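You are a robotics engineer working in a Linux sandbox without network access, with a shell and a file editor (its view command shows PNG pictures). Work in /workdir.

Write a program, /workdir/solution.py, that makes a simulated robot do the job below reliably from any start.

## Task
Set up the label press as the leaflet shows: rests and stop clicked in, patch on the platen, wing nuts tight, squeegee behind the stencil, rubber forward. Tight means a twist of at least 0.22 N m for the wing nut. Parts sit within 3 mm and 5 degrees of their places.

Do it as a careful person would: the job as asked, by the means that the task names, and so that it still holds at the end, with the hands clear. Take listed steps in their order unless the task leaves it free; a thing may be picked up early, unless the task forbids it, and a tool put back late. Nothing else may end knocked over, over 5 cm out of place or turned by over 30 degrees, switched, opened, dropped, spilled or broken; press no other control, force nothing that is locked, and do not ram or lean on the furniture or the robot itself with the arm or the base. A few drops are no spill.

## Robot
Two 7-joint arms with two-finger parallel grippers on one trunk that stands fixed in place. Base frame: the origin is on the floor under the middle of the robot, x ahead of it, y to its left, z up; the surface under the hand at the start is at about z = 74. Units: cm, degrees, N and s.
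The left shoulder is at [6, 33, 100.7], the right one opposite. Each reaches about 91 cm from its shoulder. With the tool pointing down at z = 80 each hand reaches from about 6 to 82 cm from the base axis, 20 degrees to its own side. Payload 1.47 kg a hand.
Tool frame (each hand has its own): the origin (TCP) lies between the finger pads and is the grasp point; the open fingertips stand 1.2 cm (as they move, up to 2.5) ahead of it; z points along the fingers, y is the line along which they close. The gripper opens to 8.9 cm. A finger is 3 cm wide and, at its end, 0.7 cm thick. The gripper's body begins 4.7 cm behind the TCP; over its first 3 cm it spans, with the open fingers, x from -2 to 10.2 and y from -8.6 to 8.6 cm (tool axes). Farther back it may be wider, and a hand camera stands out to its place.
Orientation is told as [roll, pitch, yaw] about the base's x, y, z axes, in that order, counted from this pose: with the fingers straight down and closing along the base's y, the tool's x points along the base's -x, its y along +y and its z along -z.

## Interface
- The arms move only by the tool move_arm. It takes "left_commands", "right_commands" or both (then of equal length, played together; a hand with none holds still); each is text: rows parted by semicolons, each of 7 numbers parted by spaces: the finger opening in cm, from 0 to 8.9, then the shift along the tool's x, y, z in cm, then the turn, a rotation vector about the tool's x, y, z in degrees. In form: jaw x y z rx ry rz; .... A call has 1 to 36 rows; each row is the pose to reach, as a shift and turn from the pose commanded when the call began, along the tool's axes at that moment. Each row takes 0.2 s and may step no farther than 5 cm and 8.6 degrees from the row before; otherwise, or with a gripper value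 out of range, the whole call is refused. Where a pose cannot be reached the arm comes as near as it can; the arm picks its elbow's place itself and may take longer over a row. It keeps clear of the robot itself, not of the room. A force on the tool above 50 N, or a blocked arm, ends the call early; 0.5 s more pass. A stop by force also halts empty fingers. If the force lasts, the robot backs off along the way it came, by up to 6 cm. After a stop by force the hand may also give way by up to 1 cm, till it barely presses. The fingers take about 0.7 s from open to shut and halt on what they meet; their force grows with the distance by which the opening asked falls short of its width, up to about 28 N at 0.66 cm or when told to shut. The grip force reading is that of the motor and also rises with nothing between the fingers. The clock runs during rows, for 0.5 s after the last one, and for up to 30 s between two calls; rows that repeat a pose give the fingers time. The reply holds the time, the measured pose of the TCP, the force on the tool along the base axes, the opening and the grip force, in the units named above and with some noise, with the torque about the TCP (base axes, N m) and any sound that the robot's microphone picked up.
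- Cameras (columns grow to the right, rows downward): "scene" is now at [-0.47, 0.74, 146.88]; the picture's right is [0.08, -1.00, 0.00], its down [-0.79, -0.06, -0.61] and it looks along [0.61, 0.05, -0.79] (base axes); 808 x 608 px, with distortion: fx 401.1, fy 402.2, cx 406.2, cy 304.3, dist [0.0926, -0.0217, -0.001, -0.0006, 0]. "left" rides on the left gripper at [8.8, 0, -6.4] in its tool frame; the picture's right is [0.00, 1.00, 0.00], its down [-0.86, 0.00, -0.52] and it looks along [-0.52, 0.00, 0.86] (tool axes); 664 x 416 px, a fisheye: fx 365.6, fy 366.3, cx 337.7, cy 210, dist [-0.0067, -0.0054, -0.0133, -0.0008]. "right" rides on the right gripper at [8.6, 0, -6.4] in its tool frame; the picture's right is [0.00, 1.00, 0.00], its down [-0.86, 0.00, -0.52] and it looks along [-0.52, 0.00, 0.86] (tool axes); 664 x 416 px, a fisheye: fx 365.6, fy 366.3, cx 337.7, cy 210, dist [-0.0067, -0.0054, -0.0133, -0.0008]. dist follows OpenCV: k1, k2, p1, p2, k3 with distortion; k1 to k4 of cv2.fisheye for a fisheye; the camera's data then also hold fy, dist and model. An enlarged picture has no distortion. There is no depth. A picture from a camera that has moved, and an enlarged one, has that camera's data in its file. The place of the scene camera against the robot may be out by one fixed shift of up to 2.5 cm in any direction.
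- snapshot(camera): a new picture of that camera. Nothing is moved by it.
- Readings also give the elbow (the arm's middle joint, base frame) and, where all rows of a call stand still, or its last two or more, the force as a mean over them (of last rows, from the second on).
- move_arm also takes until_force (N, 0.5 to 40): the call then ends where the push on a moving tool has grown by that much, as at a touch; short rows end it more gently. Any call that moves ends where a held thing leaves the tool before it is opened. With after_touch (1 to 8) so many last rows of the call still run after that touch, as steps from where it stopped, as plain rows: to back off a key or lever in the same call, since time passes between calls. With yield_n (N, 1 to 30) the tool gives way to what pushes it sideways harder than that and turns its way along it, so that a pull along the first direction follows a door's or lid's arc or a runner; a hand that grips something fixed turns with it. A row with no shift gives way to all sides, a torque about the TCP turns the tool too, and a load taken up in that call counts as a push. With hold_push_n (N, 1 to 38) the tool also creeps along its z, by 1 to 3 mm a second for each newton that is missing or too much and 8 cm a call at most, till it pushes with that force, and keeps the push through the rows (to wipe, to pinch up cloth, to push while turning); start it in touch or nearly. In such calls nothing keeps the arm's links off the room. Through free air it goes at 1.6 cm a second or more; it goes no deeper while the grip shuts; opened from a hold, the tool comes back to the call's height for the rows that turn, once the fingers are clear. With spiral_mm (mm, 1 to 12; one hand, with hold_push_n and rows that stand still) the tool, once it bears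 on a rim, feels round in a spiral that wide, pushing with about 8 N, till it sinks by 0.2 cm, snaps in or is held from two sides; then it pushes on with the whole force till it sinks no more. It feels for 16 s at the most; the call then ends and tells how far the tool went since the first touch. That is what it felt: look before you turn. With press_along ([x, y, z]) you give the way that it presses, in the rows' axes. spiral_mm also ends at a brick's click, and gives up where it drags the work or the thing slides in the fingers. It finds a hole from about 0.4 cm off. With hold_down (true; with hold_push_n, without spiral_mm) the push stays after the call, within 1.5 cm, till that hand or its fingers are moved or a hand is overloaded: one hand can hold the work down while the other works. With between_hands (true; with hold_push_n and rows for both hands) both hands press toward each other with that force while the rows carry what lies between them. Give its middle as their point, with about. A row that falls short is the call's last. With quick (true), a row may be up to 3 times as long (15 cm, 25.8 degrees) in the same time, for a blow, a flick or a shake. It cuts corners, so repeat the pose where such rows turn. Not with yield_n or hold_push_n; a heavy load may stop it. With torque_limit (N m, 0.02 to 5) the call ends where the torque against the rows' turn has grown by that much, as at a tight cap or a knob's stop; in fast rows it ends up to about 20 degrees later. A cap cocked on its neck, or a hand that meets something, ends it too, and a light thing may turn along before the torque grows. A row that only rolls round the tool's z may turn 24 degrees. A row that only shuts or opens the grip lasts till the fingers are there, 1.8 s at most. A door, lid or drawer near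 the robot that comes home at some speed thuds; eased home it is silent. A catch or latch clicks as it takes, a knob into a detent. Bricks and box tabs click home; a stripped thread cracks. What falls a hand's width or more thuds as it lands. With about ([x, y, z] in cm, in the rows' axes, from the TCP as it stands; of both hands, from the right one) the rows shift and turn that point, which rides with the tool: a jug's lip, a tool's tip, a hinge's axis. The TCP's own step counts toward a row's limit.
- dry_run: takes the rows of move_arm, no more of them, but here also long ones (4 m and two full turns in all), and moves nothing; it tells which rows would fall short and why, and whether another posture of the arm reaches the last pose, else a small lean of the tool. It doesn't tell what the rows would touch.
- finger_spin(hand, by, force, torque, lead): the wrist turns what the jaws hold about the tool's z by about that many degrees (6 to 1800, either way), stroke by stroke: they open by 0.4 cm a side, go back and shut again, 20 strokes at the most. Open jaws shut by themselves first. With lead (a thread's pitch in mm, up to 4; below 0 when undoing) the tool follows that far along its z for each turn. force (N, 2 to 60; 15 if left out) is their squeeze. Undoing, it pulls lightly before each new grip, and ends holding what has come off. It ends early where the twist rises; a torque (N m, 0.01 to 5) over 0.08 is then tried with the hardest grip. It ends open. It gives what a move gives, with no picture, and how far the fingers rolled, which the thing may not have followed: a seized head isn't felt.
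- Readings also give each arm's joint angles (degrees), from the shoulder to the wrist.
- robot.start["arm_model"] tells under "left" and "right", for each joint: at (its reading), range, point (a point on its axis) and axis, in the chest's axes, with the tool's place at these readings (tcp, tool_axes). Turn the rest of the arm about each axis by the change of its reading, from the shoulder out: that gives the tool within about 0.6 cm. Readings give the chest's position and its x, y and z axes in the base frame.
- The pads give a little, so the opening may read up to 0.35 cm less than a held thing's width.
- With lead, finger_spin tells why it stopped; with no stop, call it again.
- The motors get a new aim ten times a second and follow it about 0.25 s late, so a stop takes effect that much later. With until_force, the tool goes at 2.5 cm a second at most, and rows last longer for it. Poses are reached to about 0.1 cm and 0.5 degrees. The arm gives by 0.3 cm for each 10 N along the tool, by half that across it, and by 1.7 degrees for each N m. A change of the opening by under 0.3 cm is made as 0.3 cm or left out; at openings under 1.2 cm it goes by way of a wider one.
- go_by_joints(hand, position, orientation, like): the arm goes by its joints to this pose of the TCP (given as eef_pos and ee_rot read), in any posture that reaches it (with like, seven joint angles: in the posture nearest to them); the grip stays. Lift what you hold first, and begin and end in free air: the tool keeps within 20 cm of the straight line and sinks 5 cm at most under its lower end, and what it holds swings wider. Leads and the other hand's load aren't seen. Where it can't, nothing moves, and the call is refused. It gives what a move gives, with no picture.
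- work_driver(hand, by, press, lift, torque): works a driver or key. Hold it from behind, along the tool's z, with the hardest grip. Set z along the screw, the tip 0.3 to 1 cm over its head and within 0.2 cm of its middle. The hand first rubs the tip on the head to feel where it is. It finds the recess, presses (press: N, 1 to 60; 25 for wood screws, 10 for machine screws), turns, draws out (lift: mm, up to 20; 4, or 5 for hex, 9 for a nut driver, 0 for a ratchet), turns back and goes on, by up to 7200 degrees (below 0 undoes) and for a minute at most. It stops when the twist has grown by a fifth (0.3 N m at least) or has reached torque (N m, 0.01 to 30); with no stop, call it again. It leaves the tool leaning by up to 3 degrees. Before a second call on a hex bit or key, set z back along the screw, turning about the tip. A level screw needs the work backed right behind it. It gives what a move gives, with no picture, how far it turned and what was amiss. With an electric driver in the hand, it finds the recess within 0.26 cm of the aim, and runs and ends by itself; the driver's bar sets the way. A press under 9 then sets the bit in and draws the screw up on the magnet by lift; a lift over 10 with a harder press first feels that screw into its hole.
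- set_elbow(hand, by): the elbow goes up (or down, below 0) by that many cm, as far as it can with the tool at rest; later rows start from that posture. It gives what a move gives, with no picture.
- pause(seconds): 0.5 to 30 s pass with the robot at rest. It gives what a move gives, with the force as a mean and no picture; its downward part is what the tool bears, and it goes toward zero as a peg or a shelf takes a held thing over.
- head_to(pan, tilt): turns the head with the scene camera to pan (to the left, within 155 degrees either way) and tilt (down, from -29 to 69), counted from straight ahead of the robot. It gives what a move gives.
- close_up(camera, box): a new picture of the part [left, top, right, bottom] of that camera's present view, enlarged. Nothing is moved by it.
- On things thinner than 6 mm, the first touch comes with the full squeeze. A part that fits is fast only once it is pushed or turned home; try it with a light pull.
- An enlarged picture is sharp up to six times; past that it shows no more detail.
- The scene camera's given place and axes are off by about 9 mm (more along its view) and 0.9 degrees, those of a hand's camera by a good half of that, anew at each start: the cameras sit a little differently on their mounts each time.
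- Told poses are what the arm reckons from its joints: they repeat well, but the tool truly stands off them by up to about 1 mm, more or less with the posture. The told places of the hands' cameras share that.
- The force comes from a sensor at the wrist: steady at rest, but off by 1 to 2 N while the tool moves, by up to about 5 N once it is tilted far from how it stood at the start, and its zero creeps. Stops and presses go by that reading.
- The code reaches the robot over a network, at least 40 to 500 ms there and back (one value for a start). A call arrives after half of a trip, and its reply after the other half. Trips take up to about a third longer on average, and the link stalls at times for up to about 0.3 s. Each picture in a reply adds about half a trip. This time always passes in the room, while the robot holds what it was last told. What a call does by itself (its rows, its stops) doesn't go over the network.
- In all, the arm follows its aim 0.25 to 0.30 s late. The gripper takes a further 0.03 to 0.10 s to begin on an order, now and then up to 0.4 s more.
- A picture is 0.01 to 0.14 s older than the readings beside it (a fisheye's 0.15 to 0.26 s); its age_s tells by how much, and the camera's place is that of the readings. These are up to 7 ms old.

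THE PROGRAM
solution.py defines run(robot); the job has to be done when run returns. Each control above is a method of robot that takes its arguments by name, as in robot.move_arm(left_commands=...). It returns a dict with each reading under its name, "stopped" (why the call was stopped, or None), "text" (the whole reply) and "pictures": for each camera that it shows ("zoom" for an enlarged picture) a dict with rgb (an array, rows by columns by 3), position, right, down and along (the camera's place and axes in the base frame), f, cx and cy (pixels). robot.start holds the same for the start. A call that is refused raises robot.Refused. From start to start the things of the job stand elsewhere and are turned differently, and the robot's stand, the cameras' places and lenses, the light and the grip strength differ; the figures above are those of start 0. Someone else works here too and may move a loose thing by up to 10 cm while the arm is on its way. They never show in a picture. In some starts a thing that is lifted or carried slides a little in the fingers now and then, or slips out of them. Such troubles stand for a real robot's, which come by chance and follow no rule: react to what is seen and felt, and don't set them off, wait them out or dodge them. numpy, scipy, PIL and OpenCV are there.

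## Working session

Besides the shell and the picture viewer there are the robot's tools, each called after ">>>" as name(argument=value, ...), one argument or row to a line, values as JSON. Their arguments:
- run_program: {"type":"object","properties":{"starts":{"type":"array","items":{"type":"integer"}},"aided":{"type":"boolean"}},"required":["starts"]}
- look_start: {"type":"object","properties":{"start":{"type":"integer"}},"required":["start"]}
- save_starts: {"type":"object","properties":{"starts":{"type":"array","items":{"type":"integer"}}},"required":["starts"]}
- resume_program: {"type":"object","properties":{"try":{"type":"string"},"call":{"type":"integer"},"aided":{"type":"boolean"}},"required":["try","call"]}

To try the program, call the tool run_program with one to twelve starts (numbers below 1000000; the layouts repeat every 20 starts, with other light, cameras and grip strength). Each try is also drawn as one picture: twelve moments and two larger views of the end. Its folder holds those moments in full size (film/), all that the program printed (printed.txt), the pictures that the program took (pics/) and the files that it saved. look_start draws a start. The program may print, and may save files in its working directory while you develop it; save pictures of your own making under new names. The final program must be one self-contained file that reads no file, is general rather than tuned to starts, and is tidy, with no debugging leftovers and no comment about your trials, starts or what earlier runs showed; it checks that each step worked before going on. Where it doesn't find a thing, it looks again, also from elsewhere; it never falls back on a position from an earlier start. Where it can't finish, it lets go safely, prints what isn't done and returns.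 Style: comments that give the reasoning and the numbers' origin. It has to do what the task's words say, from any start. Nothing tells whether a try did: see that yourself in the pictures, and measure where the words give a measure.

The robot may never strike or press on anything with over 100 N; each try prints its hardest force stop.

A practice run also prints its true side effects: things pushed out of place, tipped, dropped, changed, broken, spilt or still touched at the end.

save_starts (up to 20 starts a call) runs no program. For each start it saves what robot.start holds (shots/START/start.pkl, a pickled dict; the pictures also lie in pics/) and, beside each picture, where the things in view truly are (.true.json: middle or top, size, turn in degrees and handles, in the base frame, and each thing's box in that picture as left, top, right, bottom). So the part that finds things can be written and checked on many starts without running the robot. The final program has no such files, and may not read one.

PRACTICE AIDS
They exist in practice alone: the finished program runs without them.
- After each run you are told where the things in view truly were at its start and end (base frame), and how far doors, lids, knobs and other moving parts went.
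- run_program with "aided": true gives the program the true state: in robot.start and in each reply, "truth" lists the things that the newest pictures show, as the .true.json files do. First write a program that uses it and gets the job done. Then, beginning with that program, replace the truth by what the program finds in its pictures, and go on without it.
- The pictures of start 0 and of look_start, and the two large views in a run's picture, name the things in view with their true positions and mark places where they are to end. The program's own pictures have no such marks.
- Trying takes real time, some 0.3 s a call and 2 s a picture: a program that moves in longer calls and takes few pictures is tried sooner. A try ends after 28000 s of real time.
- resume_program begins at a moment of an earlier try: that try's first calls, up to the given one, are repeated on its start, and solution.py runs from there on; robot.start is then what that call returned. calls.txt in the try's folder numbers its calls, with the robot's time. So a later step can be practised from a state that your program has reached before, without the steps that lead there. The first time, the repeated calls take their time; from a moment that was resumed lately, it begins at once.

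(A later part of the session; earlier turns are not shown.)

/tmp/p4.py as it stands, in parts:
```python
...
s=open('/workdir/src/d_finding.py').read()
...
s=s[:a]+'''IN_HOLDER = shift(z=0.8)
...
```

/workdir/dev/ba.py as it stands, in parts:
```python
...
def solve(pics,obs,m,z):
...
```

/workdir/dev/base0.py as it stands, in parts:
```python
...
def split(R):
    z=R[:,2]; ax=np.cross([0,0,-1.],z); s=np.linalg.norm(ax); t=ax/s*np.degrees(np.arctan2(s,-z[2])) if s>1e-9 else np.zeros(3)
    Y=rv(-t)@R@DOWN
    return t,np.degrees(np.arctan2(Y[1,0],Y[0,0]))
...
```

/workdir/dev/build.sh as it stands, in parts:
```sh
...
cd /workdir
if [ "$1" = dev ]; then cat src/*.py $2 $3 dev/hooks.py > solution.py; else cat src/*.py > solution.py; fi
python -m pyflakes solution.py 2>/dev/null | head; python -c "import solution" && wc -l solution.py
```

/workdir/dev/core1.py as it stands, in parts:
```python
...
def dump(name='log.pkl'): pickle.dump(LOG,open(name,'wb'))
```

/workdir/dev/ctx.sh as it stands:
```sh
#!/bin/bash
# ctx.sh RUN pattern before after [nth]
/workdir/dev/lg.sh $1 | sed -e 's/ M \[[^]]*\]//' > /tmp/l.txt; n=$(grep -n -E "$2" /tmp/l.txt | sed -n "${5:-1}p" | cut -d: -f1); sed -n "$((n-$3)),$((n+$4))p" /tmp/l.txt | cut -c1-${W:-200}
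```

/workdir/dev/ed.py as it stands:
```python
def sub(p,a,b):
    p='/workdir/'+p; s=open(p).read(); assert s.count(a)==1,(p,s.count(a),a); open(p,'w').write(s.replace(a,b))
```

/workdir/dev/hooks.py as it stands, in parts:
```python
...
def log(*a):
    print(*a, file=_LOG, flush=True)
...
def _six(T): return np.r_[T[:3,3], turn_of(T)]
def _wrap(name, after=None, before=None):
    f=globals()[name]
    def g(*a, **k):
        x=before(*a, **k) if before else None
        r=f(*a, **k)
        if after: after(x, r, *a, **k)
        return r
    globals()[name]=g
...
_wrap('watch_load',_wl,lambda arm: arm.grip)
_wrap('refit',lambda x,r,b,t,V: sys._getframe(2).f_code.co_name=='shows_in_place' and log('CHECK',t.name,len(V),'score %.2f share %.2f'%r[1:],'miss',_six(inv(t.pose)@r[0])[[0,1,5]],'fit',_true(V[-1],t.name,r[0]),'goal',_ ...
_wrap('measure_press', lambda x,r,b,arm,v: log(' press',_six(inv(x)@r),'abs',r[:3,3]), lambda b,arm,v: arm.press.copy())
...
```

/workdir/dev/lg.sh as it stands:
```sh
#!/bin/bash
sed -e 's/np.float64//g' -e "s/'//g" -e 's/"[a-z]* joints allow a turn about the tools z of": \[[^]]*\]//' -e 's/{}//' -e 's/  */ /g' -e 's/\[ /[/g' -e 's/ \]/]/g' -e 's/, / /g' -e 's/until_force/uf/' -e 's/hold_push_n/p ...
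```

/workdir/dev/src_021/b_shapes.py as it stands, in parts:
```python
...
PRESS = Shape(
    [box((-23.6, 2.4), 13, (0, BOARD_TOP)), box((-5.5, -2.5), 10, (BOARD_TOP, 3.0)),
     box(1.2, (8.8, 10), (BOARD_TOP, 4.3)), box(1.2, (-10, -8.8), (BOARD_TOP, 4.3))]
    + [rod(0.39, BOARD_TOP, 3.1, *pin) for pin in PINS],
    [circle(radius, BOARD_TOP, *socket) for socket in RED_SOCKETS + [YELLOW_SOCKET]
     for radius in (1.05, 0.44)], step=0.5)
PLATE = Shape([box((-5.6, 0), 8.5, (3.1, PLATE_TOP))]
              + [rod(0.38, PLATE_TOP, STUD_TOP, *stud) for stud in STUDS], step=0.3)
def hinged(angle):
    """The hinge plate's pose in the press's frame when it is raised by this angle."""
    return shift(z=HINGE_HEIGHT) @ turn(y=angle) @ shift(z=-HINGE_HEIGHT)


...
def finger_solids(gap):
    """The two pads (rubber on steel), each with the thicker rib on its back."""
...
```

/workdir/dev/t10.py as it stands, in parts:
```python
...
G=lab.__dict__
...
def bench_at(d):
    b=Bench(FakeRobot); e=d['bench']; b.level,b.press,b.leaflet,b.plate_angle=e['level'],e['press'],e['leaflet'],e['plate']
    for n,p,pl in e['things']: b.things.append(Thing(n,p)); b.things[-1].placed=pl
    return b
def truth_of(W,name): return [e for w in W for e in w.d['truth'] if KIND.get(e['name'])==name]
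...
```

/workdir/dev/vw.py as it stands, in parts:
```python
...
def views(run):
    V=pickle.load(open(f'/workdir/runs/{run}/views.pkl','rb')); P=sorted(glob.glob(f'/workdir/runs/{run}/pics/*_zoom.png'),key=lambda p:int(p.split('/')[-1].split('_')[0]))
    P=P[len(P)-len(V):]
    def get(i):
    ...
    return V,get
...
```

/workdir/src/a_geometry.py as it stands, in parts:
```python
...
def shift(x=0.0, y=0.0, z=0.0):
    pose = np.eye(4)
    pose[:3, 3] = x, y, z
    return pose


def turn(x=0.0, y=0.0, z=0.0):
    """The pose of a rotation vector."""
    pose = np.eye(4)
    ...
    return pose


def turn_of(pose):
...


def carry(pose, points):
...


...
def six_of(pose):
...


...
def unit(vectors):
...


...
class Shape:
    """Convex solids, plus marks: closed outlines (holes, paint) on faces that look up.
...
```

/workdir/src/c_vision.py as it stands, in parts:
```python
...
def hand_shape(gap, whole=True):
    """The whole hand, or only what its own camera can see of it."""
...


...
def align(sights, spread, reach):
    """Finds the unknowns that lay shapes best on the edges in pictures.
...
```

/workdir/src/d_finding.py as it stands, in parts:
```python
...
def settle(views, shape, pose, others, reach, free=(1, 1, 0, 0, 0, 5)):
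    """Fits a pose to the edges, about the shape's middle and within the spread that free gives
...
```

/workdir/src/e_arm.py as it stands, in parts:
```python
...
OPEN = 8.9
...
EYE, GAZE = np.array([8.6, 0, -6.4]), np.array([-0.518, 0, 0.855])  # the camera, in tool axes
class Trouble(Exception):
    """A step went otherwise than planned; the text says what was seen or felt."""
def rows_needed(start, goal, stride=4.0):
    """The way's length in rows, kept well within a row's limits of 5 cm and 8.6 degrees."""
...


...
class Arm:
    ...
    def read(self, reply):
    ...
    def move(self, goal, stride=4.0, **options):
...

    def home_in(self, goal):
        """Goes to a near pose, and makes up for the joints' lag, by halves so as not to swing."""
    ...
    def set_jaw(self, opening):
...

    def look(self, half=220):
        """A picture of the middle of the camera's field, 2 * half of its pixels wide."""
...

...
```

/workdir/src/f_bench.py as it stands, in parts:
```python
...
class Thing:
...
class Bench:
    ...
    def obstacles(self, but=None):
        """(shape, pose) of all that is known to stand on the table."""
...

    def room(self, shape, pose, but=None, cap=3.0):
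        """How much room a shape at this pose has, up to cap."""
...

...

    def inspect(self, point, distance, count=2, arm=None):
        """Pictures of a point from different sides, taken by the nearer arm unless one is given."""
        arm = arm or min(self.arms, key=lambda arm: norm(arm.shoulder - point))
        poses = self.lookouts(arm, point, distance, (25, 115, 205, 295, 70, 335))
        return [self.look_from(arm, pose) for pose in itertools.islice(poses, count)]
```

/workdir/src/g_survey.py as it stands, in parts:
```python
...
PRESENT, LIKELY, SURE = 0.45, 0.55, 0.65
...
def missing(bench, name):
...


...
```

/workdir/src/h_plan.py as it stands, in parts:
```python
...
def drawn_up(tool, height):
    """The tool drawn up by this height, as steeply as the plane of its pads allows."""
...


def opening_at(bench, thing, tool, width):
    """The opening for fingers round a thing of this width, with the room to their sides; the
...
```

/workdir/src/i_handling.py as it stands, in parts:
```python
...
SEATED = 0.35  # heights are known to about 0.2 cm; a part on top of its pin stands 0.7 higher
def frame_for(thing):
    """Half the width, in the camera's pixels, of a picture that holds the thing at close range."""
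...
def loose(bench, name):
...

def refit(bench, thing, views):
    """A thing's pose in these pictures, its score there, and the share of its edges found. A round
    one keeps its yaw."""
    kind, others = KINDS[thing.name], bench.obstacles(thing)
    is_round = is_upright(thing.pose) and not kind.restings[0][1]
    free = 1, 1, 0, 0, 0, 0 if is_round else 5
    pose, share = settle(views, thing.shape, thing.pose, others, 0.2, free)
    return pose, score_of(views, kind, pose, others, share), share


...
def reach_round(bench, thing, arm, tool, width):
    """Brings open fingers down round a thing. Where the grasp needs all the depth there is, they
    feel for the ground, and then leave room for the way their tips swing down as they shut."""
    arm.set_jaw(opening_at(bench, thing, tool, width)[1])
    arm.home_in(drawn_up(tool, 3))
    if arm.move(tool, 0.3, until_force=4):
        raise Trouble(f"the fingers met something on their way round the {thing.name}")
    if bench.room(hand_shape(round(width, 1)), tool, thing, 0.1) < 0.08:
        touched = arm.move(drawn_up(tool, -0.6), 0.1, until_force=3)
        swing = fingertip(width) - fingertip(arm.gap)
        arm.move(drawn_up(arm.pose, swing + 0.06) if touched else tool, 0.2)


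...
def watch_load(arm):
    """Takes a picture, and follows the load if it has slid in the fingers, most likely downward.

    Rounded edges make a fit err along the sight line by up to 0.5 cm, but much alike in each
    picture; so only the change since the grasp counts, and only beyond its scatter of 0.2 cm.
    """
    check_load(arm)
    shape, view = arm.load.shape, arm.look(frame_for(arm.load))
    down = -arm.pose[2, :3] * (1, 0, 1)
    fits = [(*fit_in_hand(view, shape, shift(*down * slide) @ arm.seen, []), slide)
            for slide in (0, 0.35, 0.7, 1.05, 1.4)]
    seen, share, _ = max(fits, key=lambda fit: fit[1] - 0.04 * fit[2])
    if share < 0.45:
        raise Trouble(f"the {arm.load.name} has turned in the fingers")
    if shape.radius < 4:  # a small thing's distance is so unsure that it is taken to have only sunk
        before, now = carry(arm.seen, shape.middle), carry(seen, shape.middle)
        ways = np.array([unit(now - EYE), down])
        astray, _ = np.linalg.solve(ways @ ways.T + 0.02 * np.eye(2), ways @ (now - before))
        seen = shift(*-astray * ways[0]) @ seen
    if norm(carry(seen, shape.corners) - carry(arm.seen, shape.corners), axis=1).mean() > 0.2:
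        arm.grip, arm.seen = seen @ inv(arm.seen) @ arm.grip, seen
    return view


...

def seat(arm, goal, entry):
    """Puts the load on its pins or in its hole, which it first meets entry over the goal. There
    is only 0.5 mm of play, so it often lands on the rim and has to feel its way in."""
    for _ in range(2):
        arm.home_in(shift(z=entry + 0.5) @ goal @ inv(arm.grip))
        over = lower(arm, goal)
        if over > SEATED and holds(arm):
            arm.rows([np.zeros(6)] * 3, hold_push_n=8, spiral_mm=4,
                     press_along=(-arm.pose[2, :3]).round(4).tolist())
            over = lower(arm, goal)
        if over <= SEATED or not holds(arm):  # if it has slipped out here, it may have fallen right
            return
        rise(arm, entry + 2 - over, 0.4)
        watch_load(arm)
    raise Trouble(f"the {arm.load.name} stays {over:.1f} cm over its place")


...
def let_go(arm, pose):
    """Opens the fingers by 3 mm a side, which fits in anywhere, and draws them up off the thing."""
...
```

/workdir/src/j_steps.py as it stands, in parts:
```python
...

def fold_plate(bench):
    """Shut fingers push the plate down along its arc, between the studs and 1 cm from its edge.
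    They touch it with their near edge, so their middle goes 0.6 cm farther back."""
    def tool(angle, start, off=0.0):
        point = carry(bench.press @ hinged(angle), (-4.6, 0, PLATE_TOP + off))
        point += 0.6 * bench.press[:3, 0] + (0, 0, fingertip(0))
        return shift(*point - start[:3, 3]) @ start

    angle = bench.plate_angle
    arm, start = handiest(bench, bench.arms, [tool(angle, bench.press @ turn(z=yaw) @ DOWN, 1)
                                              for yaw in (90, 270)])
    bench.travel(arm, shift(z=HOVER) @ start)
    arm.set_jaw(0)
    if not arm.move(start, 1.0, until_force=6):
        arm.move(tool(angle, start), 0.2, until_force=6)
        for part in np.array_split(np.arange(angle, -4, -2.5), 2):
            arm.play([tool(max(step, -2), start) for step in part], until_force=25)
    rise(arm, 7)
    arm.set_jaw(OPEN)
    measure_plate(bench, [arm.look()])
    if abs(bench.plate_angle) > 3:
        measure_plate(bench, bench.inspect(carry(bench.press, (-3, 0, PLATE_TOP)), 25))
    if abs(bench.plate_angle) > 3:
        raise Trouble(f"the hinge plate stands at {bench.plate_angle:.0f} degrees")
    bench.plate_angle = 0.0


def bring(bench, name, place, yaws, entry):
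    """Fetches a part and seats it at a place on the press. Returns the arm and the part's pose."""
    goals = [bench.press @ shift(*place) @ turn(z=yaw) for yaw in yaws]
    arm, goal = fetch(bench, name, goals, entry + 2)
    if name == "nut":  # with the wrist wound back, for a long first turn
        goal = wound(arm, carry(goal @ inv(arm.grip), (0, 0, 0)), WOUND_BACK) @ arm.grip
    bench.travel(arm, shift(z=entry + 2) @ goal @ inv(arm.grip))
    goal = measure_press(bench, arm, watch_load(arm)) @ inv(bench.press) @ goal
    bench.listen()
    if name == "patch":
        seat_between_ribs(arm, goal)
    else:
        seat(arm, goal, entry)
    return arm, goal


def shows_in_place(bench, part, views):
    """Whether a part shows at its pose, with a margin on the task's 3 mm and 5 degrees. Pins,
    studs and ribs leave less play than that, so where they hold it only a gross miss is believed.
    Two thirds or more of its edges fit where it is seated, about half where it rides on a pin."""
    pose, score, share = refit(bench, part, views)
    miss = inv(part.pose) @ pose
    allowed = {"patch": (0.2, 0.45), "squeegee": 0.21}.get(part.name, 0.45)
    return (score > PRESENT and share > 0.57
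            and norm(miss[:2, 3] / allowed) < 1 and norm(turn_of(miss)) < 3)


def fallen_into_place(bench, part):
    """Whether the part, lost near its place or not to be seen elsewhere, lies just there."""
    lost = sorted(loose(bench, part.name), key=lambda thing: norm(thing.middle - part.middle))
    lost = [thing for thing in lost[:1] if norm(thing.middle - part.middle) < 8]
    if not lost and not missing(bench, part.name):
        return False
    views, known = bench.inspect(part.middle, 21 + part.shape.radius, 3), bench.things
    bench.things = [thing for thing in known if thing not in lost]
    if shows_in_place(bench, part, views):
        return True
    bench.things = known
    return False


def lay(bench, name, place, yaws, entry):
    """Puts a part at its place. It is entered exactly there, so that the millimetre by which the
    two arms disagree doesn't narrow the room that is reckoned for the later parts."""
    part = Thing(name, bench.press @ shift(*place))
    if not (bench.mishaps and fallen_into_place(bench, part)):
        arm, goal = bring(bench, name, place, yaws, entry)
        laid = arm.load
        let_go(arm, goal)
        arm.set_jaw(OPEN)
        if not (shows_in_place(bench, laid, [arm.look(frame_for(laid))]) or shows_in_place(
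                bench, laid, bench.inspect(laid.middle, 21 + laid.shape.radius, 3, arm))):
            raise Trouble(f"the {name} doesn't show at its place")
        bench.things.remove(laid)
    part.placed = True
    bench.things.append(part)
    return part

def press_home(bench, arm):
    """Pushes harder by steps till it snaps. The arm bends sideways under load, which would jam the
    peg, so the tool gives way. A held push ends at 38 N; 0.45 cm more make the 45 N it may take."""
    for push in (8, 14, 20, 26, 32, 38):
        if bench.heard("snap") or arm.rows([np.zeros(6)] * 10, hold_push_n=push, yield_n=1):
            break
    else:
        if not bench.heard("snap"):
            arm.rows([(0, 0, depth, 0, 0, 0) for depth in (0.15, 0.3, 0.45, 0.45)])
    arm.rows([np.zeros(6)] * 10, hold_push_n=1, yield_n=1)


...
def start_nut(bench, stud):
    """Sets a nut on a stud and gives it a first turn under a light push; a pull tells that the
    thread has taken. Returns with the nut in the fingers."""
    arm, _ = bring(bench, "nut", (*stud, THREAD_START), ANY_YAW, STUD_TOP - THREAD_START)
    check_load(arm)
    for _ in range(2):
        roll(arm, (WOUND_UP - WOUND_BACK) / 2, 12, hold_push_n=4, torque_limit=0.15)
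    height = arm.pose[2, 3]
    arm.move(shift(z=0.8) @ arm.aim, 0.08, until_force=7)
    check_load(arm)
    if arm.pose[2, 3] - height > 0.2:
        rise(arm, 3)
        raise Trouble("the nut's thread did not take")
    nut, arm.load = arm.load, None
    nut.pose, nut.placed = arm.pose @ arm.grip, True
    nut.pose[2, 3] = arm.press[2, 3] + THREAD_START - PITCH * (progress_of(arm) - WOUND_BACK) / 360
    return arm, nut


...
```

```bash
cd /workdir/dev; cat vw.py | head -30; cat > t15.py <<'E'
"""accuracy of multi-view checks of patch and squeegee"""
from t10 import *
import re
from multiprocessing import Pool
exec(compile(open('/workdir/src/i_handling.py').read(),'i','exec'),G); globals().update({k:v for k,v in G.items() if not k.startswith('__')})
PL={'patch':(-15.1,0,3.6),'squeegee':(-9.2,0,4.45)}
def fitpress(b,W,P0,others,free_z=False):
    plate=hinged(0); mid=P0@shift(x=-10)
    def press(s): return mid@shift(*s[:2],s[3] if free_z else 0)@turn(z=s[2])@shift(x=10)
    S=[]
    for w in W:
        back=inv(w.camera)
        S+=[(w,PRESS,lambda s,back=back:back@press(s),others+[(PLATE,P0@plate)]),(w,PLATE,lambda s,back=back:back@press(s)@plate,others)]
    return press(align(S,[.1,.1,.2,.1],.12)[0])
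def one(run):
    out=[]; V,get=views(run); L=open(f'/workdir/runs/{run}/log.txt').read().split('\n'); idx={v['n']:i for i,v in enumerate(V)}; last=None
    for l in L:
        m=re.match(r'\s*#(\d+) picture',l)
        if m: last=int(m.group(1))
        m=re.match(r'CHECK (patch|squeegee) 3 ',l)
        if m:
            name=m.group(1); W=[get(idx[last]-k) for k in (2,1,0)]; w=W[-1]; b=bench_at(w.d); w.arm.load=None
            b.things=[t for t in b.things if t.name!=name]; P0=w.arm.press
            tp=np.array([round((b.press[0,3]-4.6)/5)*5+4.6,round(b.press[1,3]/5)*5])
            e=truth_of([w],name)[0]; true=np.array(e['centre'][:2])-tp-PL[name][:2]
            if norm(true)>.6: continue
            t=Thing(name,P0@shift(*PL[name])); oth=[(x.shape,x.pose) for x in b.things if x.placed]+[(t.shape,t.pose)]
            r={}
            for key,sel in (('3',W),('2',W[::2])):
                pose=refit(b,t,sel)[0]; P=fitpress(b,sel,P0,oth)
                r[key+'abs']=pose[:2,3]-tp-PL[name][:2]; r[key+'arm']=pose[:2,3]-t.pose[:2,3]; r[key+'same']=pose[:2,3]-carry(P,PL[name])[:2]
                pz=settle(sel,t.shape,t.pose,b.obstacles(),.2,(1,1,.2,0,0,5))[0]; Pz=fitpress(b,sel,P0,oth,True)
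                r[key+'z']=pz[:2,3]-carry(Pz,PL[name])[:2]
            pf=settle(W,t.shape,t.pose,b.obstacles(),.2,(1,1,.3,3,3,5))[0]
            out.append((name,run,w.d['side'][0],true,r,e['tilt'],six_of(inv(t.pose)@pf)))
    return out
if __name__=='__main__':
    runs=[r.split('/')[-1] for p in sys.argv[1:] for r in sorted(glob.glob(f'/workdir/runs/{p}*'))]
    R=[x for o in Pool(2).map(one,runs) for x in o]; pickle.dump(R,open('/tmp/t15.pkl','wb'))
    for name in PL:
        S=[r for r in R if r[0]==name]
        for r in S: print(r[0][:3],r[1][-3:],r[2],'true',r[3],*[f'{k} {r[4][k]}' for k in ('3abs','3arm','3same')],'tilt',r[5],r[6][2:5])
        for k in S[0][4]: D=np.array([r[4][k]-r[3] for r in S]); print(' ',k,'err mean',D.mean(0),'sd',D.std(0).round(3).tolist(),'max',np.abs(D).max(0))
E
timeout 570 python t15.py 023
```

```text
import pickle,glob,sys,types
sys.path.insert(0,'/workdir/dev')
from lab import *
from PIL import Image
def views(run):
    V=pickle.load(open(f'/workdir/runs/{run}/views.pkl','rb')); P=sorted(glob.glob(f'/workdir/runs/{run}/pics/*_zoom.png'),key=lambda p:int(p.split('/')[-1].split('_')[0]))
    P=P[len(P)-len(V):]
    def get(i):
        v=V[i]; a=types.SimpleNamespace(side=v['side'],mount=v['mount'],pose=v['pose'],gap=v['gap'],table_tones=v['tones'],press=v['press'],grip=v['grip'])
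        T=v['told']; w=View(dict(rgb=np.array(Image.open(P[i]).convert('RGB')),f=v['f'],cx=v['centre'][0],cy=v['centre'][1],position=T[:3,3],right=T[:3,0],down=T[:3,1],along=T[:3,2]),a); w.d=v; return w
    return V,get
def crop(v,p,r=6,g=.6):
    u=v.pixels(np.array(p,float)); h=int(r*v.focal/norm(v.camera[:3,3]-p))
    return (255*(cv2.getRectSubPix(v.rgb,(2*h,2*h),tuple(map(float,u)))/255.)**g).astype('uint8')
pat 500 r true [ 0.  -0.1] 3abs [ 0.08 -0.04] 3arm [-0.   -0.04] 3same [-0.03 -0.03] tilt 0 [-0.22 -0.85  0.14]
pat 500 l true [ 0.  -0.1] 3abs [ 0.01 -0.18] 3arm [ 0.04 -0.12] 3same [ 0.02 -0.1 ] tilt 0 [-0.18  0.98 -0.57]
pat 501 r true [-0.1 -0.1] 3abs [-0.2  -0.12] 3arm [-0.09 -0.08] 3same [-0.1  -0.07] tilt 0 [-0.22 -0.73  0.67]
pat 501 l true [-0.1 -0.1] 3abs [-0.16 -0.13] 3arm [-0.13 -0.11] 3same [-0.17 -0.1 ] tilt 0 [-0.    0.36 -4.5 ]
pat 501 l true [ 0.1 -0.4] 3abs [ 0.1  -0.41] 3arm [ 0.13 -0.4 ] 3same [ 0.09 -0.38] tilt 2 [-0.   -1.81 -1.  ]
pat 501 l true [ 0.1 -0.4] 3abs [ 0.11 -0.4 ] 3arm [ 0.14 -0.39] 3same [ 0.09 -0.39] tilt 2 [-0.02 -1.87 -0.76]
pat 503 r true [ 0.1 -0.1] 3abs [ 0.11 -0.11] 3arm [ 0.11 -0.08] 3same [ 0.09 -0.11] tilt 0 [-0.22 -0.46  0.09]
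pat 503 l true [ 0.1 -0.1] 3abs [ 0.08 -0.14] 3arm [ 0.11 -0.14] 3same [ 0.07 -0.12] tilt 0 [-0.15  0.63 -0.21]
pat 507 r true [0.1 0. ] 3abs [0.13 0.04] 3arm [0.08 0.  ] 3same [0.06 0.03] tilt 0 [-0.2  -0.76  0.32]
pat 507 l true [0.1 0. ] 3abs [0.02 0.07] 3arm [0.08 0.08] 3same [0.07 0.09] tilt 0 [-0.17  0.86 -0.17]
pat 510 r true [-0.   0.1] 3abs [-0.    0.02] 3arm [0.1  0.11] 3same [0.08 0.12] tilt 0 [-0.18 -1.09  1.45]
pat 510 l true [-0.   0.1] 3abs [-0.05  0.14] 3arm [0.05 0.17] 3same [0.02 0.16] tilt 0 [-0.17 -0.5  -0.12]
pat 513 r true [-0.  -0.1] 3abs [-0.14 -0.03] 3arm [-0.04 -0.02] 3same [-0.08 -0.03] tilt 0 [-0.17 -0.6   0.61]
pat 513 l true [-0.  -0.1] 3abs [-0.1  -0.18] 3arm [ 0.03 -0.07] 3same [ 0.01 -0.09] tilt 0 [-0.2   1.36  0.6 ]
pat 513 l true [ 0.1 -0.4] 3abs [ 0.08 -0.53] 3arm [ 0.21 -0.43] 3same [ 0.17 -0.44] tilt 2 [-0.01 -2.09 -0.22]
pat 513 l true [ 0.1 -0.4] 3abs [ 0.08 -0.53] 3arm [ 0.21 -0.42] 3same [ 0.17 -0.44] tilt 2 [-0.01 -2.18 -0.25]
pat 514 r true [-0.   0.1] 3abs [0.04 0.13] 3arm [0.1  0.06] 3same [0.08 0.06] tilt 0 [-0.23 -0.09  0.77]
pat 514 l true [-0.   0.1] 3abs [-0.02  0.05] 3arm [0.03 0.08] 3same [0.01 0.07] tilt 0 [-0.17  0.55  0.54]
pat 517 r true [0.  0.1] 3abs [-0.08  0.06] 3arm [-0.04  0.07] 3same [-0.07  0.08] tilt 0 [-0.17 -0.88  0.47]
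pat 517 r true [0.  0.1] 3abs [-0.09  0.08] 3arm [-0.05  0.1 ] 3same [-0.08  0.09] tilt 0 [-0.16 -0.8   0.57]
  3abs err mean [-0.03 -0.02] sd [0.054, 0.059] max [0.14 0.13]
  3arm err mean [0.02 0.01] sd [0.049, 0.038] max [0.11 0.08]
  3same err mean [-0.01  0.01] sd [0.05, 0.038] max [0.08 0.09]
  3z err mean [0.01 0.  ] sd [0.035, 0.04] max [0.08 0.1 ]
  2abs err mean [-0.03 -0.03] sd [0.06, 0.057] max [0.13 0.14]
  2arm err mean [0.02 0.  ] sd [0.065, 0.039] max [0.16 0.09]
  2same err mean [-0.01  0.  ] sd [0.065, 0.04] max [0.13 0.1 ]
  2z err mean [0.01 0.  ] sd [0.034, 0.036] max [0.06 0.1 ]
squ 500 r true [ 0.1 -0.1] 3abs [ 0.13 -0.11] 3arm [ 0.05 -0.11] 3same [ 0.02 -0.12] tilt 0 [-0.07 -0.11  0.85]
squ 500 l true [ 0.1 -0.1] 3abs [ 0.05 -0.21] 3arm [ 0.08 -0.15] 3same [ 0.03 -0.13] tilt 0 [-0.04 -0.02  2.49]
squ 501 l true [-0.1  0.1] 3abs [-0.06  0.06] 3arm [-0.03  0.07] 3same [-0.08  0.07] tilt 0 [-0.06  0.21  1.99]
squ 501 l true [-0.1  0.1] 3abs [-0.07  0.06] 3arm [-0.04  0.08] 3same [-0.08  0.09] tilt 0 [-0.03  0.09  1.8 ]
squ 503 r true [-0.  0.] 3abs [-0.02  0.  ] 3arm [-0.01  0.03] 3same [-0.06  0.  ] tilt 0 [-0.1  -0.1  -0.62]
squ 503 l true [-0.  0.] 3abs [-0.04 -0.04] 3arm [ 0.   -0.04] 3same [-0.05 -0.03] tilt 0 [-0.03 -0.07  1.2 ]
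squ 503 l true [-0.  0.] 3abs [-0.02 -0.04] 3arm [ 0.01 -0.03] 3same [-0.07 -0.01] tilt 0 [-0.09  0.08  1.6 ]
squ 507 r true [-0.  0.] 3abs [0.   0.08] 3arm [-0.05  0.05] 3same [-0.1   0.06] tilt 0 [-0.11 -0.06 -0.73]
squ 507 l true [-0.  0.] 3abs [-0.1   0.05] 3arm [-0.04  0.05] 3same [-0.07  0.05] tilt 0 [-0.04 -0.01  0.77]
squ 510 l true [-0.  -0.1] 3abs [-0.13 -0.2 ] 3arm [-0.02 -0.16] 3same [-0.04 -0.14] tilt 0 [-0.04 -0.13  1.88]
squ 510 l true [-0.  -0.1] 3abs [-0.12 -0.2 ] 3arm [-0.02 -0.16] 3same [-0.05 -0.15] tilt 0 [-0.11  0.22  2.06]
squ 510 l true [-0.  -0.3] 3abs [-0.11 -0.33] 3arm [-0.01 -0.3 ] 3same [-0.05 -0.27] tilt 0 [-0.06  0.19  1.89]
squ 510 l true [-0.  -0.3] 3abs [-0.11 -0.32] 3arm [ 0.   -0.29] 3same [-0.05 -0.27] tilt 0 [-0.07  0.28  1.92]
squ 510 l true [-0.  -0.3] 3abs [-0.11 -0.31] 3arm [-0.01 -0.28] 3same [-0.04 -0.27] tilt 0 [-0.08  0.22  2.49]
squ 513 r true [-0.  -0.1] 3abs [-0.13 -0.07] 3arm [-0.03 -0.06] 3same [-0.07 -0.07] tilt 1 [ 0.02 -0.18 -0.47]
squ 513 l true [-0.  -0.1] 3abs [-0.15 -0.17] 3arm [-0.02 -0.06] 3same [-0.07 -0.07] tilt 1 [ 0.1  -0.31  1.92]
squ 514 r true [-0.   0.1] 3abs [-0.01  0.21] 3arm [0.05 0.13] 3same [0.01 0.12] tilt 0 [-0.09 -0.31 -0.21]
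squ 514 l true [-0.   0.1] 3abs [0.02 0.06] 3arm [0.07 0.09] 3same [0.02 0.1 ] tilt 0 [-0.06 -0.25  1.09]
squ 514 l true [-0.2  0.1] 3abs [-0.27  0.04] 3arm [-0.22  0.07] 3same [-0.25  0.07] tilt 0 [-0.1  -0.04  0.88]
squ 517 r true [0. 0.] 3abs [-0.04  0.02] 3arm [0.   0.03] 3same [-0.04  0.03] tilt 0 [-0.08 -0.32 -0.11]
squ 517 r true [0. 0.] 3abs [-0.04  0.01] 3arm [-0.    0.02] 3same [-0.04  0.02] tilt 0 [-0.13 -0.31 -0.51]
  3abs err mean [-0.05 -0.02] sd [0.059, 0.055] max [0.15 0.11]
  3arm err mean [-0. -0.] sd [0.034, 0.036] max [0.07 0.06]
  3same err mean [-0.04  0.  ] sd [0.034, 0.032] max [0.1  0.06]
  3z err mean [-0.04  0.01] sd [0.032, 0.029] max [0.1  0.06]
  2abs err mean [-0.03 -0.01] sd [0.062, 0.047] max [0.15 0.1 ]
  2arm err mean [0.02 0.  ] sd [0.033, 0.032] max [0.09 0.07]
  2same err mean [-0.02  0.  ] sd [0.033, 0.031] max [0.07 0.07]
  2z err mean [-0.02  0.01] sd [0.03, 0.03] max [0.08 0.07]
```

```bash
cd /workdir; for r in runs/020_* runs/023_*; do dev/lg.sh $(basename $r) | grep -E '^ watch (patch|squeegee|bar|platen|screen).*APPLIED' | sed -e "s/^/${r: -3}/" -e 's/fits \[[^]]*\]//' | cut -c1-170; done; echo; for r in runs/020_* runs/023_*; do dev/lg.sh $(basename $r) | grep -E '^ watch (patch|squeegee)' | grep -v APPLIED | awk -F'vs truth' '{print $2}' | tr -d '[]' | awk -v r=${r: -3} '{if (sqrt($1*$1+$2*$2)>0.17 || $3>0.25 || $3<-0.25) print r, $0}'; done
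```

```text
404 watch squeegee  first (0.09 0.03 -0.06) APPLIED [-0.05 -0.12 0.06 -2.08 2.06 -0.1] vs truth [-0.01 -0.03 0.04] tilt 5
416 watch platen  first (0.05 0.03 0.45) APPLIED [-0.05 -0.06 -0.57 -0.07 0.24 0.02] vs truth [-0.08 -0.05 0.02] tilt 0
416 watch screen  first (0.08 0.03 0.28) APPLIED [0. -0.05 -0.46 -0.09 -0.48 0.13] vs truth [-0.04 -0.04 -0.03] tilt 1
418 watch bar  first (0.01 0.01 0.31) APPLIED [0.01 0.01 -0.31 0.15 -0.08 -0.13] vs truth [0.05 0.06 0.1] tilt 0
419 watch screen  first (-0.01 0.03 0.3) APPLIED [0.08 0.01 -0.84 -0.11 -1.63 -0.07] vs truth [0.07 0.14 -0.04] tilt 2
500 watch patch  first (-0.32 -0.06 0.23) APPLIED [0.06 0.33 -0.22 0.11 -0.07 0.05] vs truth [0.07 0.14 -0.2] tilt 0
501 watch platen  first (0.01 -0.14 0.37) APPLIED [0.05 -0.04 -0.69 -0.39 0.35 -0.18] vs truth [0.08 -0.16 0.] tilt 0
501 watch patch  first (-0.44 0.12 0.38) APPLIED [0.12 -0.44 -0.38 -0.53 -0.25 0.35] vs truth [-0.17 0.29 -0.28] tilt 0
501 watch patch  first (-0.33 -0.05 0.24) APPLIED [-0.06 -0.31 -0.25 2.11 0.52 -0.64] vs truth [0.06 0.29 -0.43] tilt 2
501 watch squeegee  first (-0.18 -0.02 -0.02) APPLIED [0.02 0.16 0.02 -1.46 -0.14 0.08] vs truth [-0.03 0.1 0.04] tilt 0
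507 watch patch  first (-0.38 0 0.09) APPLIED [0.01 0.37 -0.1 -1.84 -0.04 -0.57] vs truth [0.01 0.18 0.02] tilt 0
507 watch squeegee  first (-0.17 -0.05 -0.05) APPLIED [0.05 0.16 0.05 -1.17 0.35 0.26] vs truth [0.13 -0.04 0.08] tilt 1
510 watch patch  first (-0.31 -0.01 0.11) APPLIED [0.01 0.3 -0.11 -1.11 0.24 0.17] vs truth [-0.03 0.33 -0.1] tilt 0
510 watch squeegee  first (-0.22 0.03 0.18) APPLIED [-0.03 0.2 -0.18 -0.95 0.14 -0.06] vs truth [-0.05 0.12 -0.21] tilt 1
513 watch patch  first (-0.46 0.14 0.42) APPLIED [0.14 -0.47 -0.42 -0.92 0.17 -0.25] vs truth [-0.25 0.28 -0.3] tilt 0
513 watch patch  first (-0.44 0.04 0.22) APPLIED [0.03 -0.41 -0.24 3.66 0.18 -0.08] vs truth [-0.12 0.29 -0.29] tilt 3
513 watch squeegee  first (-0.17 -0.08 -0.03) APPLIED [0.08 0.15 0.04 -1.61 -0.05 0.37] vs truth [-0.04 -0.02 -0.1] tilt 1
514 watch patch  first (-0.35 0.1 0.28) APPLIED [-0.11 0.34 -0.28 -1.13 0.24 0.15] vs truth [-0.08 0.23 -0.23] tilt 0
517 watch patch  first (-0.39 0.08 0.43) APPLIED [0.08 -0.38 -0.44 1.15 0.13 0.1] vs truth [-0.06 0.29 -0.31] tilt 0
517 watch squeegee  first (-0.19 0.03 0.1) APPLIED [-0.02 0.18 -0.1 -0.69 -0.22 -0.01] vs truth [-0.07 0.08 -0.] tilt 0

411  0.1 0.14 0.1 tilt 1
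514  -0.07 0.18 -0.06 tilt 0
```

```bash
cd /workdir; W=175 dev/ctx.sh 023_start510 "no clear way" 12 8; echo; W=175 dev/ctx.sh 023_start510 "squeegee did not come up" 4 1;  echo; W=175 dev/ctx.sh 023_start513 "bar did not come up" 4 1; echo; W=175 dev/ctx.sh 023_start514 "bar did not come up" 4 1; echo; W=175 dev/ctx.sh 023_start513 "shut to 1.63" 9 3
```

```text
 #613 1031s l 18 jaw [3.360] [-12.65 -29.71 19.73] [-0.1 63.0 134.7] F [0 0.1 0.2] gap 4.06
 #614 1032s go_b l 1 jaw [] [-12.57 -29.76 19.65] [-0.1 62.9 134.7] F [-0.3 0.3 0.4] gap 4.06
 #615 1034s l 4 jaw [3.360] [-12.7 -29.68 7.] [-0.1 63.0 134.7] F [0.1 0.3 0.3] gap 4.06
 #617 picture l
 watch nut fits [0.79 0.79 0.79 0.78 0.6] first (-0.16 -0.01 0.18) vs truth [-0.1 0.03 0.01] tilt 27
 #618 1037s l 3 jaw [3.360] [-12.68 -29.6 4.71] [-0.1 63.0 134.7] F [0 0.1 0.3] gap 4.06
 #619 1038s l 1 jaw [3.360] [-12.72 -29.6 4.58] [-0.1 62.9 134.7] F [0 0.2 0.5] gap 4.06
 #620 1039s l 1 jaw [3.360] [-12.65 -29.7 4.55] [-0.1 62.9 135.2] F [-0.2 0.4 0.2] gap 4.06
 #621 1043s l 15 jaw [3.360] {uf: 4} [-12.64 -29.63 2.79] [0.1 63.2 135.4] F [-0.2 0.4 0.9] gap 4.06 STOP row 15 touch
 lower left -0.04
 #622 1044s l 2 jaw [4.660] [-12.64 -29.63 2.79] [0.1 63.2 135.4] F [-0.3 0.4 0.5] gap 4.61
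 #623 1046s l 6 jaw [4.660] [-12.6 -29.58 8.7] [0 63.1 135.3] F [-0.1 -0.2 0.5] gap 4.64
TROUBLE the left hand has no clear way to [28. 42. 100.]
 #624 1049s l 10 jaw [4.660] [-12.61 -29.65 20.72] [0.1 -0.1 135.1] F [0 0 0.4] gap 4.64
 #625 1054s l 20 jaw [4.660] [-22.64 25.51 27.55] [2.0 -1.3 55.8] F [-0.3 -0.1 0.7] gap 4.61
 #626 1055s l 2 jaw [4.660] [-26.36 27.11 26.03] [0 -0.2 47.1] F [-0.4 0 0.7] gap 4.61
 #627 1056s go_b l 1 jaw [] [-26.36 27.11 26.02] [0.2 -0.2 47.0] F [0.2 0.4 0.4] gap 4.61
 #628 1057s l 1 jaw [4.660] [-26.48 27.09 26.01] [-0.3 0.1 47.5] F [0.1 0 0.5] gap 4.61
 #629 1060s r 11 jaw [8.900] [-13.84 -29.84 15.08] [0.4 8.2 1.2] F [0.2 0.5 0.3] gap 8.9
 #630 1061s go_b r 1 jaw [] [-13.87 -29.83 15.06] [0.3 8.2 1.3] F [-0.1 0.6 0.4] gap 8.9
 #631 1062s r 1 jaw [8.900] [-13.87 -29.96 14.97] [0.3 8.2 1.3] F [0.1 0.4 0.3] gap 8.9

 #932 1659s r 10 jaw [5.600] {uf: 4} [-25.28 -28.32 3.07] [-0.2 -0.1 -146.2] F [-0.4 0.4 0.2] gap 5.6
 #933 1661s r 2 jaw [3.400] [-25.29 -28.34 3.06] [-0.2 -0.1 -146.2] F [-0.3 0.4 0.2] gap 4.19
 #935 picture r
 #936 1664s r 6 jaw [3.400] [-25.26 -28.38 4.61] [-0.2 -0.1 -146.2] F [-0.3 0.4 -0.2] gap 3.36 STOP row 6 the held thing left the tool; the commanded pose is now the measured 
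TROUBLE the squeegee did not come up [(0.77 -0.1 0.05 0.26)]
 #937 1665s r 2 jaw [3.960] [-25.25 -28.37 4.62] [-0.2 -0.1 -146.2] F [-0.3 0.4 0] gap 3.97

 #597 995s l 2 jaw [1.600] [-28.69 23.5 2.58] [0 -0.1 87.1] F [0.8 -0.4 -0.1] gap 2.41
 #599 picture l
 #600 998s l 6 jaw [1.600] [-28.65 23.53 4.09] [0 -0.1 87.1] F [0.5 -0.2 -1.4] gap 2.41
 #601 999s l 5 jaw [1.600] [-28.75 23.55 7.03] [-0.3 0 87.1] F [0.1 0.2 -0.5] gap 1.59 STOP row 4 the held thing left the tool; the commanded pose is now the measured one
TROUBLE the bar did not come up [(0.87 0 0.02 0.08)]
 #602 1001s l 2 jaw [8.900] [-28.72 23.53 7.04] [-0.3 0 87.0] F [0.6 -0.1 -0.4] gap 8.84

 #496 965s l 10 jaw [3.800] {uf: 4} [-27.39 21.44 2.62] [-0.1 0.3 92.2] F [0.9 -0.4 0] gap 3.84
 #497 968s l 2 jaw [1.600] [-27.42 21.45 2.62] [-0.1 -0.2 92.2] F [0.7 -0.4 -0.4] gap 2.4
 #499 picture l
 #500 971s l 6 jaw [1.600] [-27.35 21.46 4.08] [-0.2 0 92.2] F [0.6 -0.7 -0.1] gap 1.56 STOP row 6 the held thing left the tool; the commanded pose is now the measured one
TROUBLE the bar did not come up [(0.86 -0.02 -0.01 0.04)]
 #501 973s l 2 jaw [2.160] [-27.36 21.46 4.08] [-0.1 -0.1 92.2] F [0.6 -0.3 0.1] gap 2.16

 #560 924s l 20 jaw [8.900] [-28.13 21.05 12.14] [2.8 -0.8 -142.4] F [0.3 0.1 -0.5] gap 8.88
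 #561 926s l 8 jaw [8.900] [-28.76 23.5 8.61] [-0.1 0 -92.4] F [0.1 0 -0.6] gap 8.88
 #562 927s l 1 jaw [8.900] [-28.74 23.48 8.65] [-0.1 0 -92.5] F [0.1 -0.2 -0.5] gap 8.88
 #564 picture l
 confirm bar [0.06 0.09 0. 0. 0. 0.1] vs truth [-0.01 0.01 0.08] tilt 0 score 0.86
 #565 930s l 2 jaw [3.800] [-28.74 23.48 8.64] [-0.1 0 -92.5] F [0.1 0 -0.6] gap 3.85
 #566 932s l 4 jaw [3.800] [-28.63 23.63 5.58] [-0.2 0 -92.5] F [0.5 -0.1 -0.5] gap 3.85
 #567 934s l 10 jaw [3.800] {uf: 4} [-28.63 23.63 4.29] [-0.1 0 -92.5] F [0.2 -0.1 -0.4] gap 3.85 {left hand out of reach approached as far as the arm can: "row 6 (row 6: the 
 #568 935s l 2 jaw [1.600] [-28.63 23.63 4.29] [-0.1 0 -92.5] F [0.1 -0.2 -0.4] gap 1.63
TROUBLE the fingers shut to 1.63 cm where the bar was
 #569 936s l 2 jaw [2.230] [-28.63 23.63 4.29] [-0.1 0 -92.5] F [0.2 -0.2 -0.4] gap 2.26
 #570 938s l 7 jaw [2.230] [-28.67 23.63 10.3] [0 0 -92.5] F [0.2 0.2 -0.7] gap 2.26
 #571 940s l 2 jaw [8.900] [-28.69 23.62 10.26] [-0.1 0 -92.5] F [0.3 0.2 -0.7] gap 8.88
```

```bash
cd /workdir; W=165 dev/ctx.sh 023_start503 "shut to 3.4 cm" 7 0; echo; W=165 dev/ctx.sh 023_start514 "shut to 3.4 cm" 7 0;  echo; W=165 dev/ctx.sh 023_start503 "met something" 5 0; echo; W=165 dev/ctx.sh 023_start510 "met something" 5 0; for r in 503 514; do dev/lg.sh 023_start$r | grep -v '^ #' | awk '/PICK squeegee/{p=1} p' | grep -E "PICK|TROUBLE|lower" | cut -c1-100; done
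```

```text
 #814 1396s r 1 jaw [8.900] [-24.42 -27.71 9.17] [0 0.2 -118.9] F [-0.3 -1.4 0.3] gap 8.88
 #816 picture r
 confirm squeegee [-0.03 -0.17 0. 0. 0. -0.14] vs truth [0.12 0.03 0.02] tilt 0 score 0.76
 #817 1398s r 2 jaw [5.600] [-24.42 -27.7 9.17] [0 0.2 -118.9] F [-0.4 -1.2 0.5] gap 5.6
 #818 1399s r 4 jaw [5.600] [-24.36 -27.62 6.16] [0 0.1 -118.9] F [-0.4 -1.0 0.2] gap 5.6
 #819 1402s r 10 jaw [5.600] {uf: 4} [-24.33 -27.6 3.17] [0 0.2 -118.9] F [0 -1.0 0.1] gap 5.6
 #820 1403s r 2 jaw [3.400] [-24.33 -27.6 3.17] [0 0.2 -118.9] F [-0.1 -1.2 0.2] gap 3.4
TROUBLE the fingers shut to 3.4 cm where the squeegee was

 confirm squeegee [0.02 -0.05 0. 0. 0. 0.07] vs truth [0.01 -0.08 0.02] tilt 0 score 0.80
 #870 1754s l 2 jaw [4.700] [-9.15 0.03 13.56] [0.1 0 90.1] F [0.5 -0.2 -0.3] gap 4.68
 #871 1756s l 4 jaw [4.700] [-9.07 -0.05 10.51] [0.1 -0.1 90.1] F [1.0 -0.2 0.2] gap 4.68
 #872 1759s l 10 jaw [4.700] {uf: 4} [-9.04 -0.05 7.57] [0.1 -0.1 90.1] F [0.7 -0.6 0.2] gap 4.68
 #873 1760s l 6 jaw [4.700] {uf: 3} [-9.04 -0.05 7.57] [0.1 -0.1 90.1] F [0.8 -0.1 0.1] gap 4.68 STOP row 3 touch
 #874 1761s l 1 jaw [4.700] [-9.04 -0.04 7.69] [0.1 0 90.1] F [0.8 -0.2 -0.3] gap 4.68
 #875 1763s l 2 jaw [3.400] [-9.03 -0.08 7.85] [0.1 0 90.1] F [0.7 -0.1 2.6] gap 3.4
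TROUBLE the fingers shut to 3.4 cm where the squeegee was

 #915 picture l
 confirm squeegee [-0. -0.02 0. 0. 0. 0.04] vs truth [-0.04 -0.05 -0.05] tilt 0 score 0.81
 #916 1582s l 2 jaw [4.700] [-9.28 -0.03 13.53] [0.1 0 90.2] F [0.1 -0.9 0.2] gap 4.72
 #917 1583s l 4 jaw [4.700] [-9.29 -0.06 10.49] [0.1 0 90.2] F [-0.3 0 0.4] gap 4.72
 #918 1586s l 10 jaw [4.700] {uf: 4} [-9.23 -0.04 7.64] [0.1 0 90.2] F [-0.3 -0.2 0.7] gap 4.72 STOP row 10 touch
TROUBLE the fingers met something on their way round the squeegee

 #1095 picture l
 confirm squeegee [-0.01 -0.05 0. 0. 0. 0.07] vs truth [-0.11 -0.05 -0.06] tilt 0 score 0.81
 #1096 1957s l 2 jaw [4.700] [-9.21 -0.22 13.5] [0.1 0.2 90.0] F [0.2 -0.1 0.5] gap 4.74
 #1097 1959s l 4 jaw [4.700] [-9.22 -0.28 10.53] [0.2 0.1 90.0] F [0.2 -0.2 0.5] gap 4.74
 #1098 1962s l 10 jaw [4.700] {uf: 4} [-9.15 -0.25 7.62] [0.1 0.2 90.0] F [0.2 0 0.8] gap 4.74 STOP row 10 touch
TROUBLE the fingers met something on their way round the squeegee
PICK squeegee right cost 0 width 4.2 [-24.41 -27.77 0.82]
TROUBLE the fingers shut to 3.4 cm where the squeegee was
PICK squeegee right cost 0 width 4.2 [-27.14 -35.01 0.82]
 lower left 0.09
TROUBLE the squeegee doesnt show at its place
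PICK squeegee left cost 0 width 4.2 [-9.23 -0.01 5.25]
TROUBLE the fingers met something on their way round the squeegee
PICK squeegee right cost 0 width 4.2 [-29.61 -22.18 0.79]
 lower left 0.10
TROUBLE the squeegee doesnt show at its place
PICK squeegee left cost 0 width 4.2 [-9.15 -0.01 5.25]
TROUBLE the fingers shut to 3.4 cm where the squeegee was
PICK squeegee right cost 0 width 4.2 [-9.4 -0.04 5.25]
 lower left -0.01
```

```bash
cd /workdir; python - <<'E'
import sys; sys.path.insert(0,'dev')
from ed import sub
I='src/i_handling.py'; J='src/j_steps.py'
sub(I,'''def refit(bench, thing, views):
    """A thing's pose in these pictures, its score there, and the share of its edges found. A round
    one keeps its yaw."""
''','''def refit(bench, thing, views, height=0.0):
    """A thing's pose in these pictures, its score there, and the share of its edges found. A round
    one keeps its yaw; height is how far its level is in doubt."""
''')
sub(I,'free = 1, 1, 0, 0, 0, 0 if is_round else 5','free = 1, 1, height, 0, 0, 0 if is_round else 5')
sub(I,'''    """Brings open fingers down round a thing. Where the grasp needs all the depth there is, they
    feel for the ground, and then leave room for the way their tips swing down as they shut."""
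    arm.set_jaw(opening_at(bench, thing, tool, width)[1])
    arm.home_in(drawn_up(tool, 3))
    if arm.move(tool, 0.3, until_force=4):
        raise Trouble(f"the fingers met something on their way round the {thing.name}")
    if bench.room(hand_shape(round(width, 1)), tool, thing, 0.1) < 0.08:
''','''    """Brings open fingers down round a thing. Where the pads need all the depth there is, they
    feel for the ground, and then leave room for the way their tips swing down as they shut."""
    arm.set_jaw(opening_at(bench, thing, tool, width)[1])
    arm.home_in(drawn_up(tool, 3))
    if arm.move(tool, 0.3, until_force=4) and rows_needed(arm.pose, tool, 0.25) > 1:
        raise Trouble(f"the fingers met something on their way round the {thing.name}")
    if bench.room(Shape(finger_solids(width)[::2], step=0.8), tool, thing, 0.1) < 0.08:
''')
sub(I,'''    """Takes a picture, and follows the load if it has slid in the fingers, most likely downward.

    Rounded edges make a fit err along the sight line by up to 0.5 cm, but much alike in each
    picture; so only the change since the grasp counts, and only beyond its scatter of 0.2 cm.
    """''','''    """Takes a picture, and follows the load if it has sunk or turned in the fingers.

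    Rounded edges make a fit err along the sight line by up to 0.5 cm. So only the change since
    the grasp counts, without its part along that line, and only beyond a scatter of 0.2 cm.
    """''')
sub(I,'''    if shape.radius < 4:  # a small thing's distance is so unsure that it is taken to have only sunk
        before, now = carry(arm.seen, shape.middle), carry(seen, shape.middle)
        ways = np.array([unit(now - EYE), down])
        astray, _ = np.linalg.solve(ways @ ways.T + 0.02 * np.eye(2), ways @ (now - before))
        seen = shift(*-astray * ways[0]) @ seen
''','''    before, now = carry(arm.seen, shape.middle), carry(seen, shape.middle)
    ways = np.array([unit(now - EYE), down])
    astray, sunk = np.linalg.solve(ways @ ways.T + 0.02 * np.eye(2), ways @ (now - before))
    seen = shift(*-np.array([astray, min(sunk, 0)]) @ ways) @ seen
''')
a=open(J).read(); i=a.index('def shows_in_place'); j=a.index('def press_home')
open(J,'w').write(a[:i]+'''def shows_in_place(bench, part, views):
    """Whether a part shows at its pose, with a margin on the task's 3 mm and 5 degrees. Pins and
    studs leave less play than that, so where they hold it only a gross miss is believed. Two thirds
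    or more of its edges fit where it is seated, about half where it rides on a pin."""
    height, allowed = (0.2, 0.22) if part.name in UNPINNED else (0, 0.45)
    pose, score, share = refit(bench, part, views, height)
    miss = inv(part.pose) @ pose
    return (score > PRESENT and share > 0.57 and norm(miss[:2, 3]) < allowed
            and abs(miss[2, 3]) < SEATED and norm(turn_of(miss)) < 3)


def look_round(bench, arm, part):
    """Pictures of a part from three sides, which fix its place to about 0.4 mm."""
    return bench.inspect(part.middle, 21 + part.shape.radius, 3, arm)


def fallen_into_place(bench, name, place):
    """Whether the part, lost near its place or not to be seen elsewhere, lies just there."""
    arm = bench.nearer(carry(bench.press, place))
    part = Thing(name, arm.press @ shift(*place))
    lost = sorted(loose(bench, name), key=lambda thing: norm(thing.middle - part.middle))
    lost = [thing for thing in lost[:1] if norm(thing.middle - part.middle) < 8]
    if not lost and not missing(bench, name):
        return False
    views, known = look_round(bench, arm, part), bench.things
    bench.things = [thing for thing in known if thing not in lost]
    if shows_in_place(bench, part, views):
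        return True
    bench.things = known
    return False


def lay(bench, name, place, yaws, entry):
    """Puts a part at its place. The two arms disagree by a millimetre or two, so it is checked
    against the press as the looking arm knows it, and then entered exactly at its place."""
    if not (bench.mishaps and fallen_into_place(bench, name, place)):
        arm = bring(bench, name, place, yaws, entry)
        laid = arm.load
        let_go(arm, arm.press @ shift(*place))
        arm.set_jaw(OPEN)
        glance = name not in UNPINNED and shows_in_place(bench, laid, [arm.look(frame_for(laid))])
        if not (glance or shows_in_place(bench, laid, look_round(bench, arm, laid))):
            raise Trouble(f"the {name} doesn't show at its place")
        bench.things.remove(laid)
    part = Thing(name, bench.press @ shift(*place))
    part.placed = True
    bench.things.append(part)
    return part


'''+a[j:])
sub(J,'''    """Fetches a part and seats it at a place on the press. Returns the arm and the part's pose."""''','''    """Fetches a part and seats it at a place on the press. Returns the arm, which holds it."""''')
sub(J,'''        seat(arm, goal, entry)
    return arm, goal
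''','''        seat(arm, goal, entry)
    return arm
''')
sub(J,'    arm, _ = bring(bench, "nut"','    arm = bring(bench, "nut"')
sub(J,'''def fold_plate(bench):''','''UNPINNED = ("patch", "squeegee")  # nothing but the hand's aim puts these in their places


def fold_plate(bench):''')
sub('src/f_bench.py','''    def inspect(self, point, distance, count=2, arm=None):
        """Pictures of a point from different sides, taken by the nearer arm unless one is given."""
        arm = arm or min(self.arms, key=lambda arm: norm(arm.shoulder - point))
''','''    def nearer(self, point):
        return min(self.arms, key=lambda arm: norm(arm.shoulder - point))

    def inspect(self, point, distance, count=2, arm=None):
        """Pictures of a point from different sides, taken by the nearer arm unless one is given."""
        arm = arm or self.nearer(point)
''')
sub('dev/hooks.py',"_wrap('refit',lambda x,r,b,t,V: ","_wrap('refit',lambda x,r,b,t,V,*a: ")
sub('dev/hooks.py',"_six(inv(t.pose)@r[0])[[0,1,5]]","_six(inv(t.pose)@r[0])[[0,1,2,5]]")
E
grep -n "nudge\|about_middle" src/d_finding.py; dev/build.sh; awk 'length($0)>100{print FILENAME":"FNR": "$0}' src/*.py
```

```text
175:        return about_middle(shape, pose, step @ np.eye(6)[free > 0])
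193:            poses = [about_middle(shape, pose, step) for step in (*steps, *-steps)]
1991 solution.py
```

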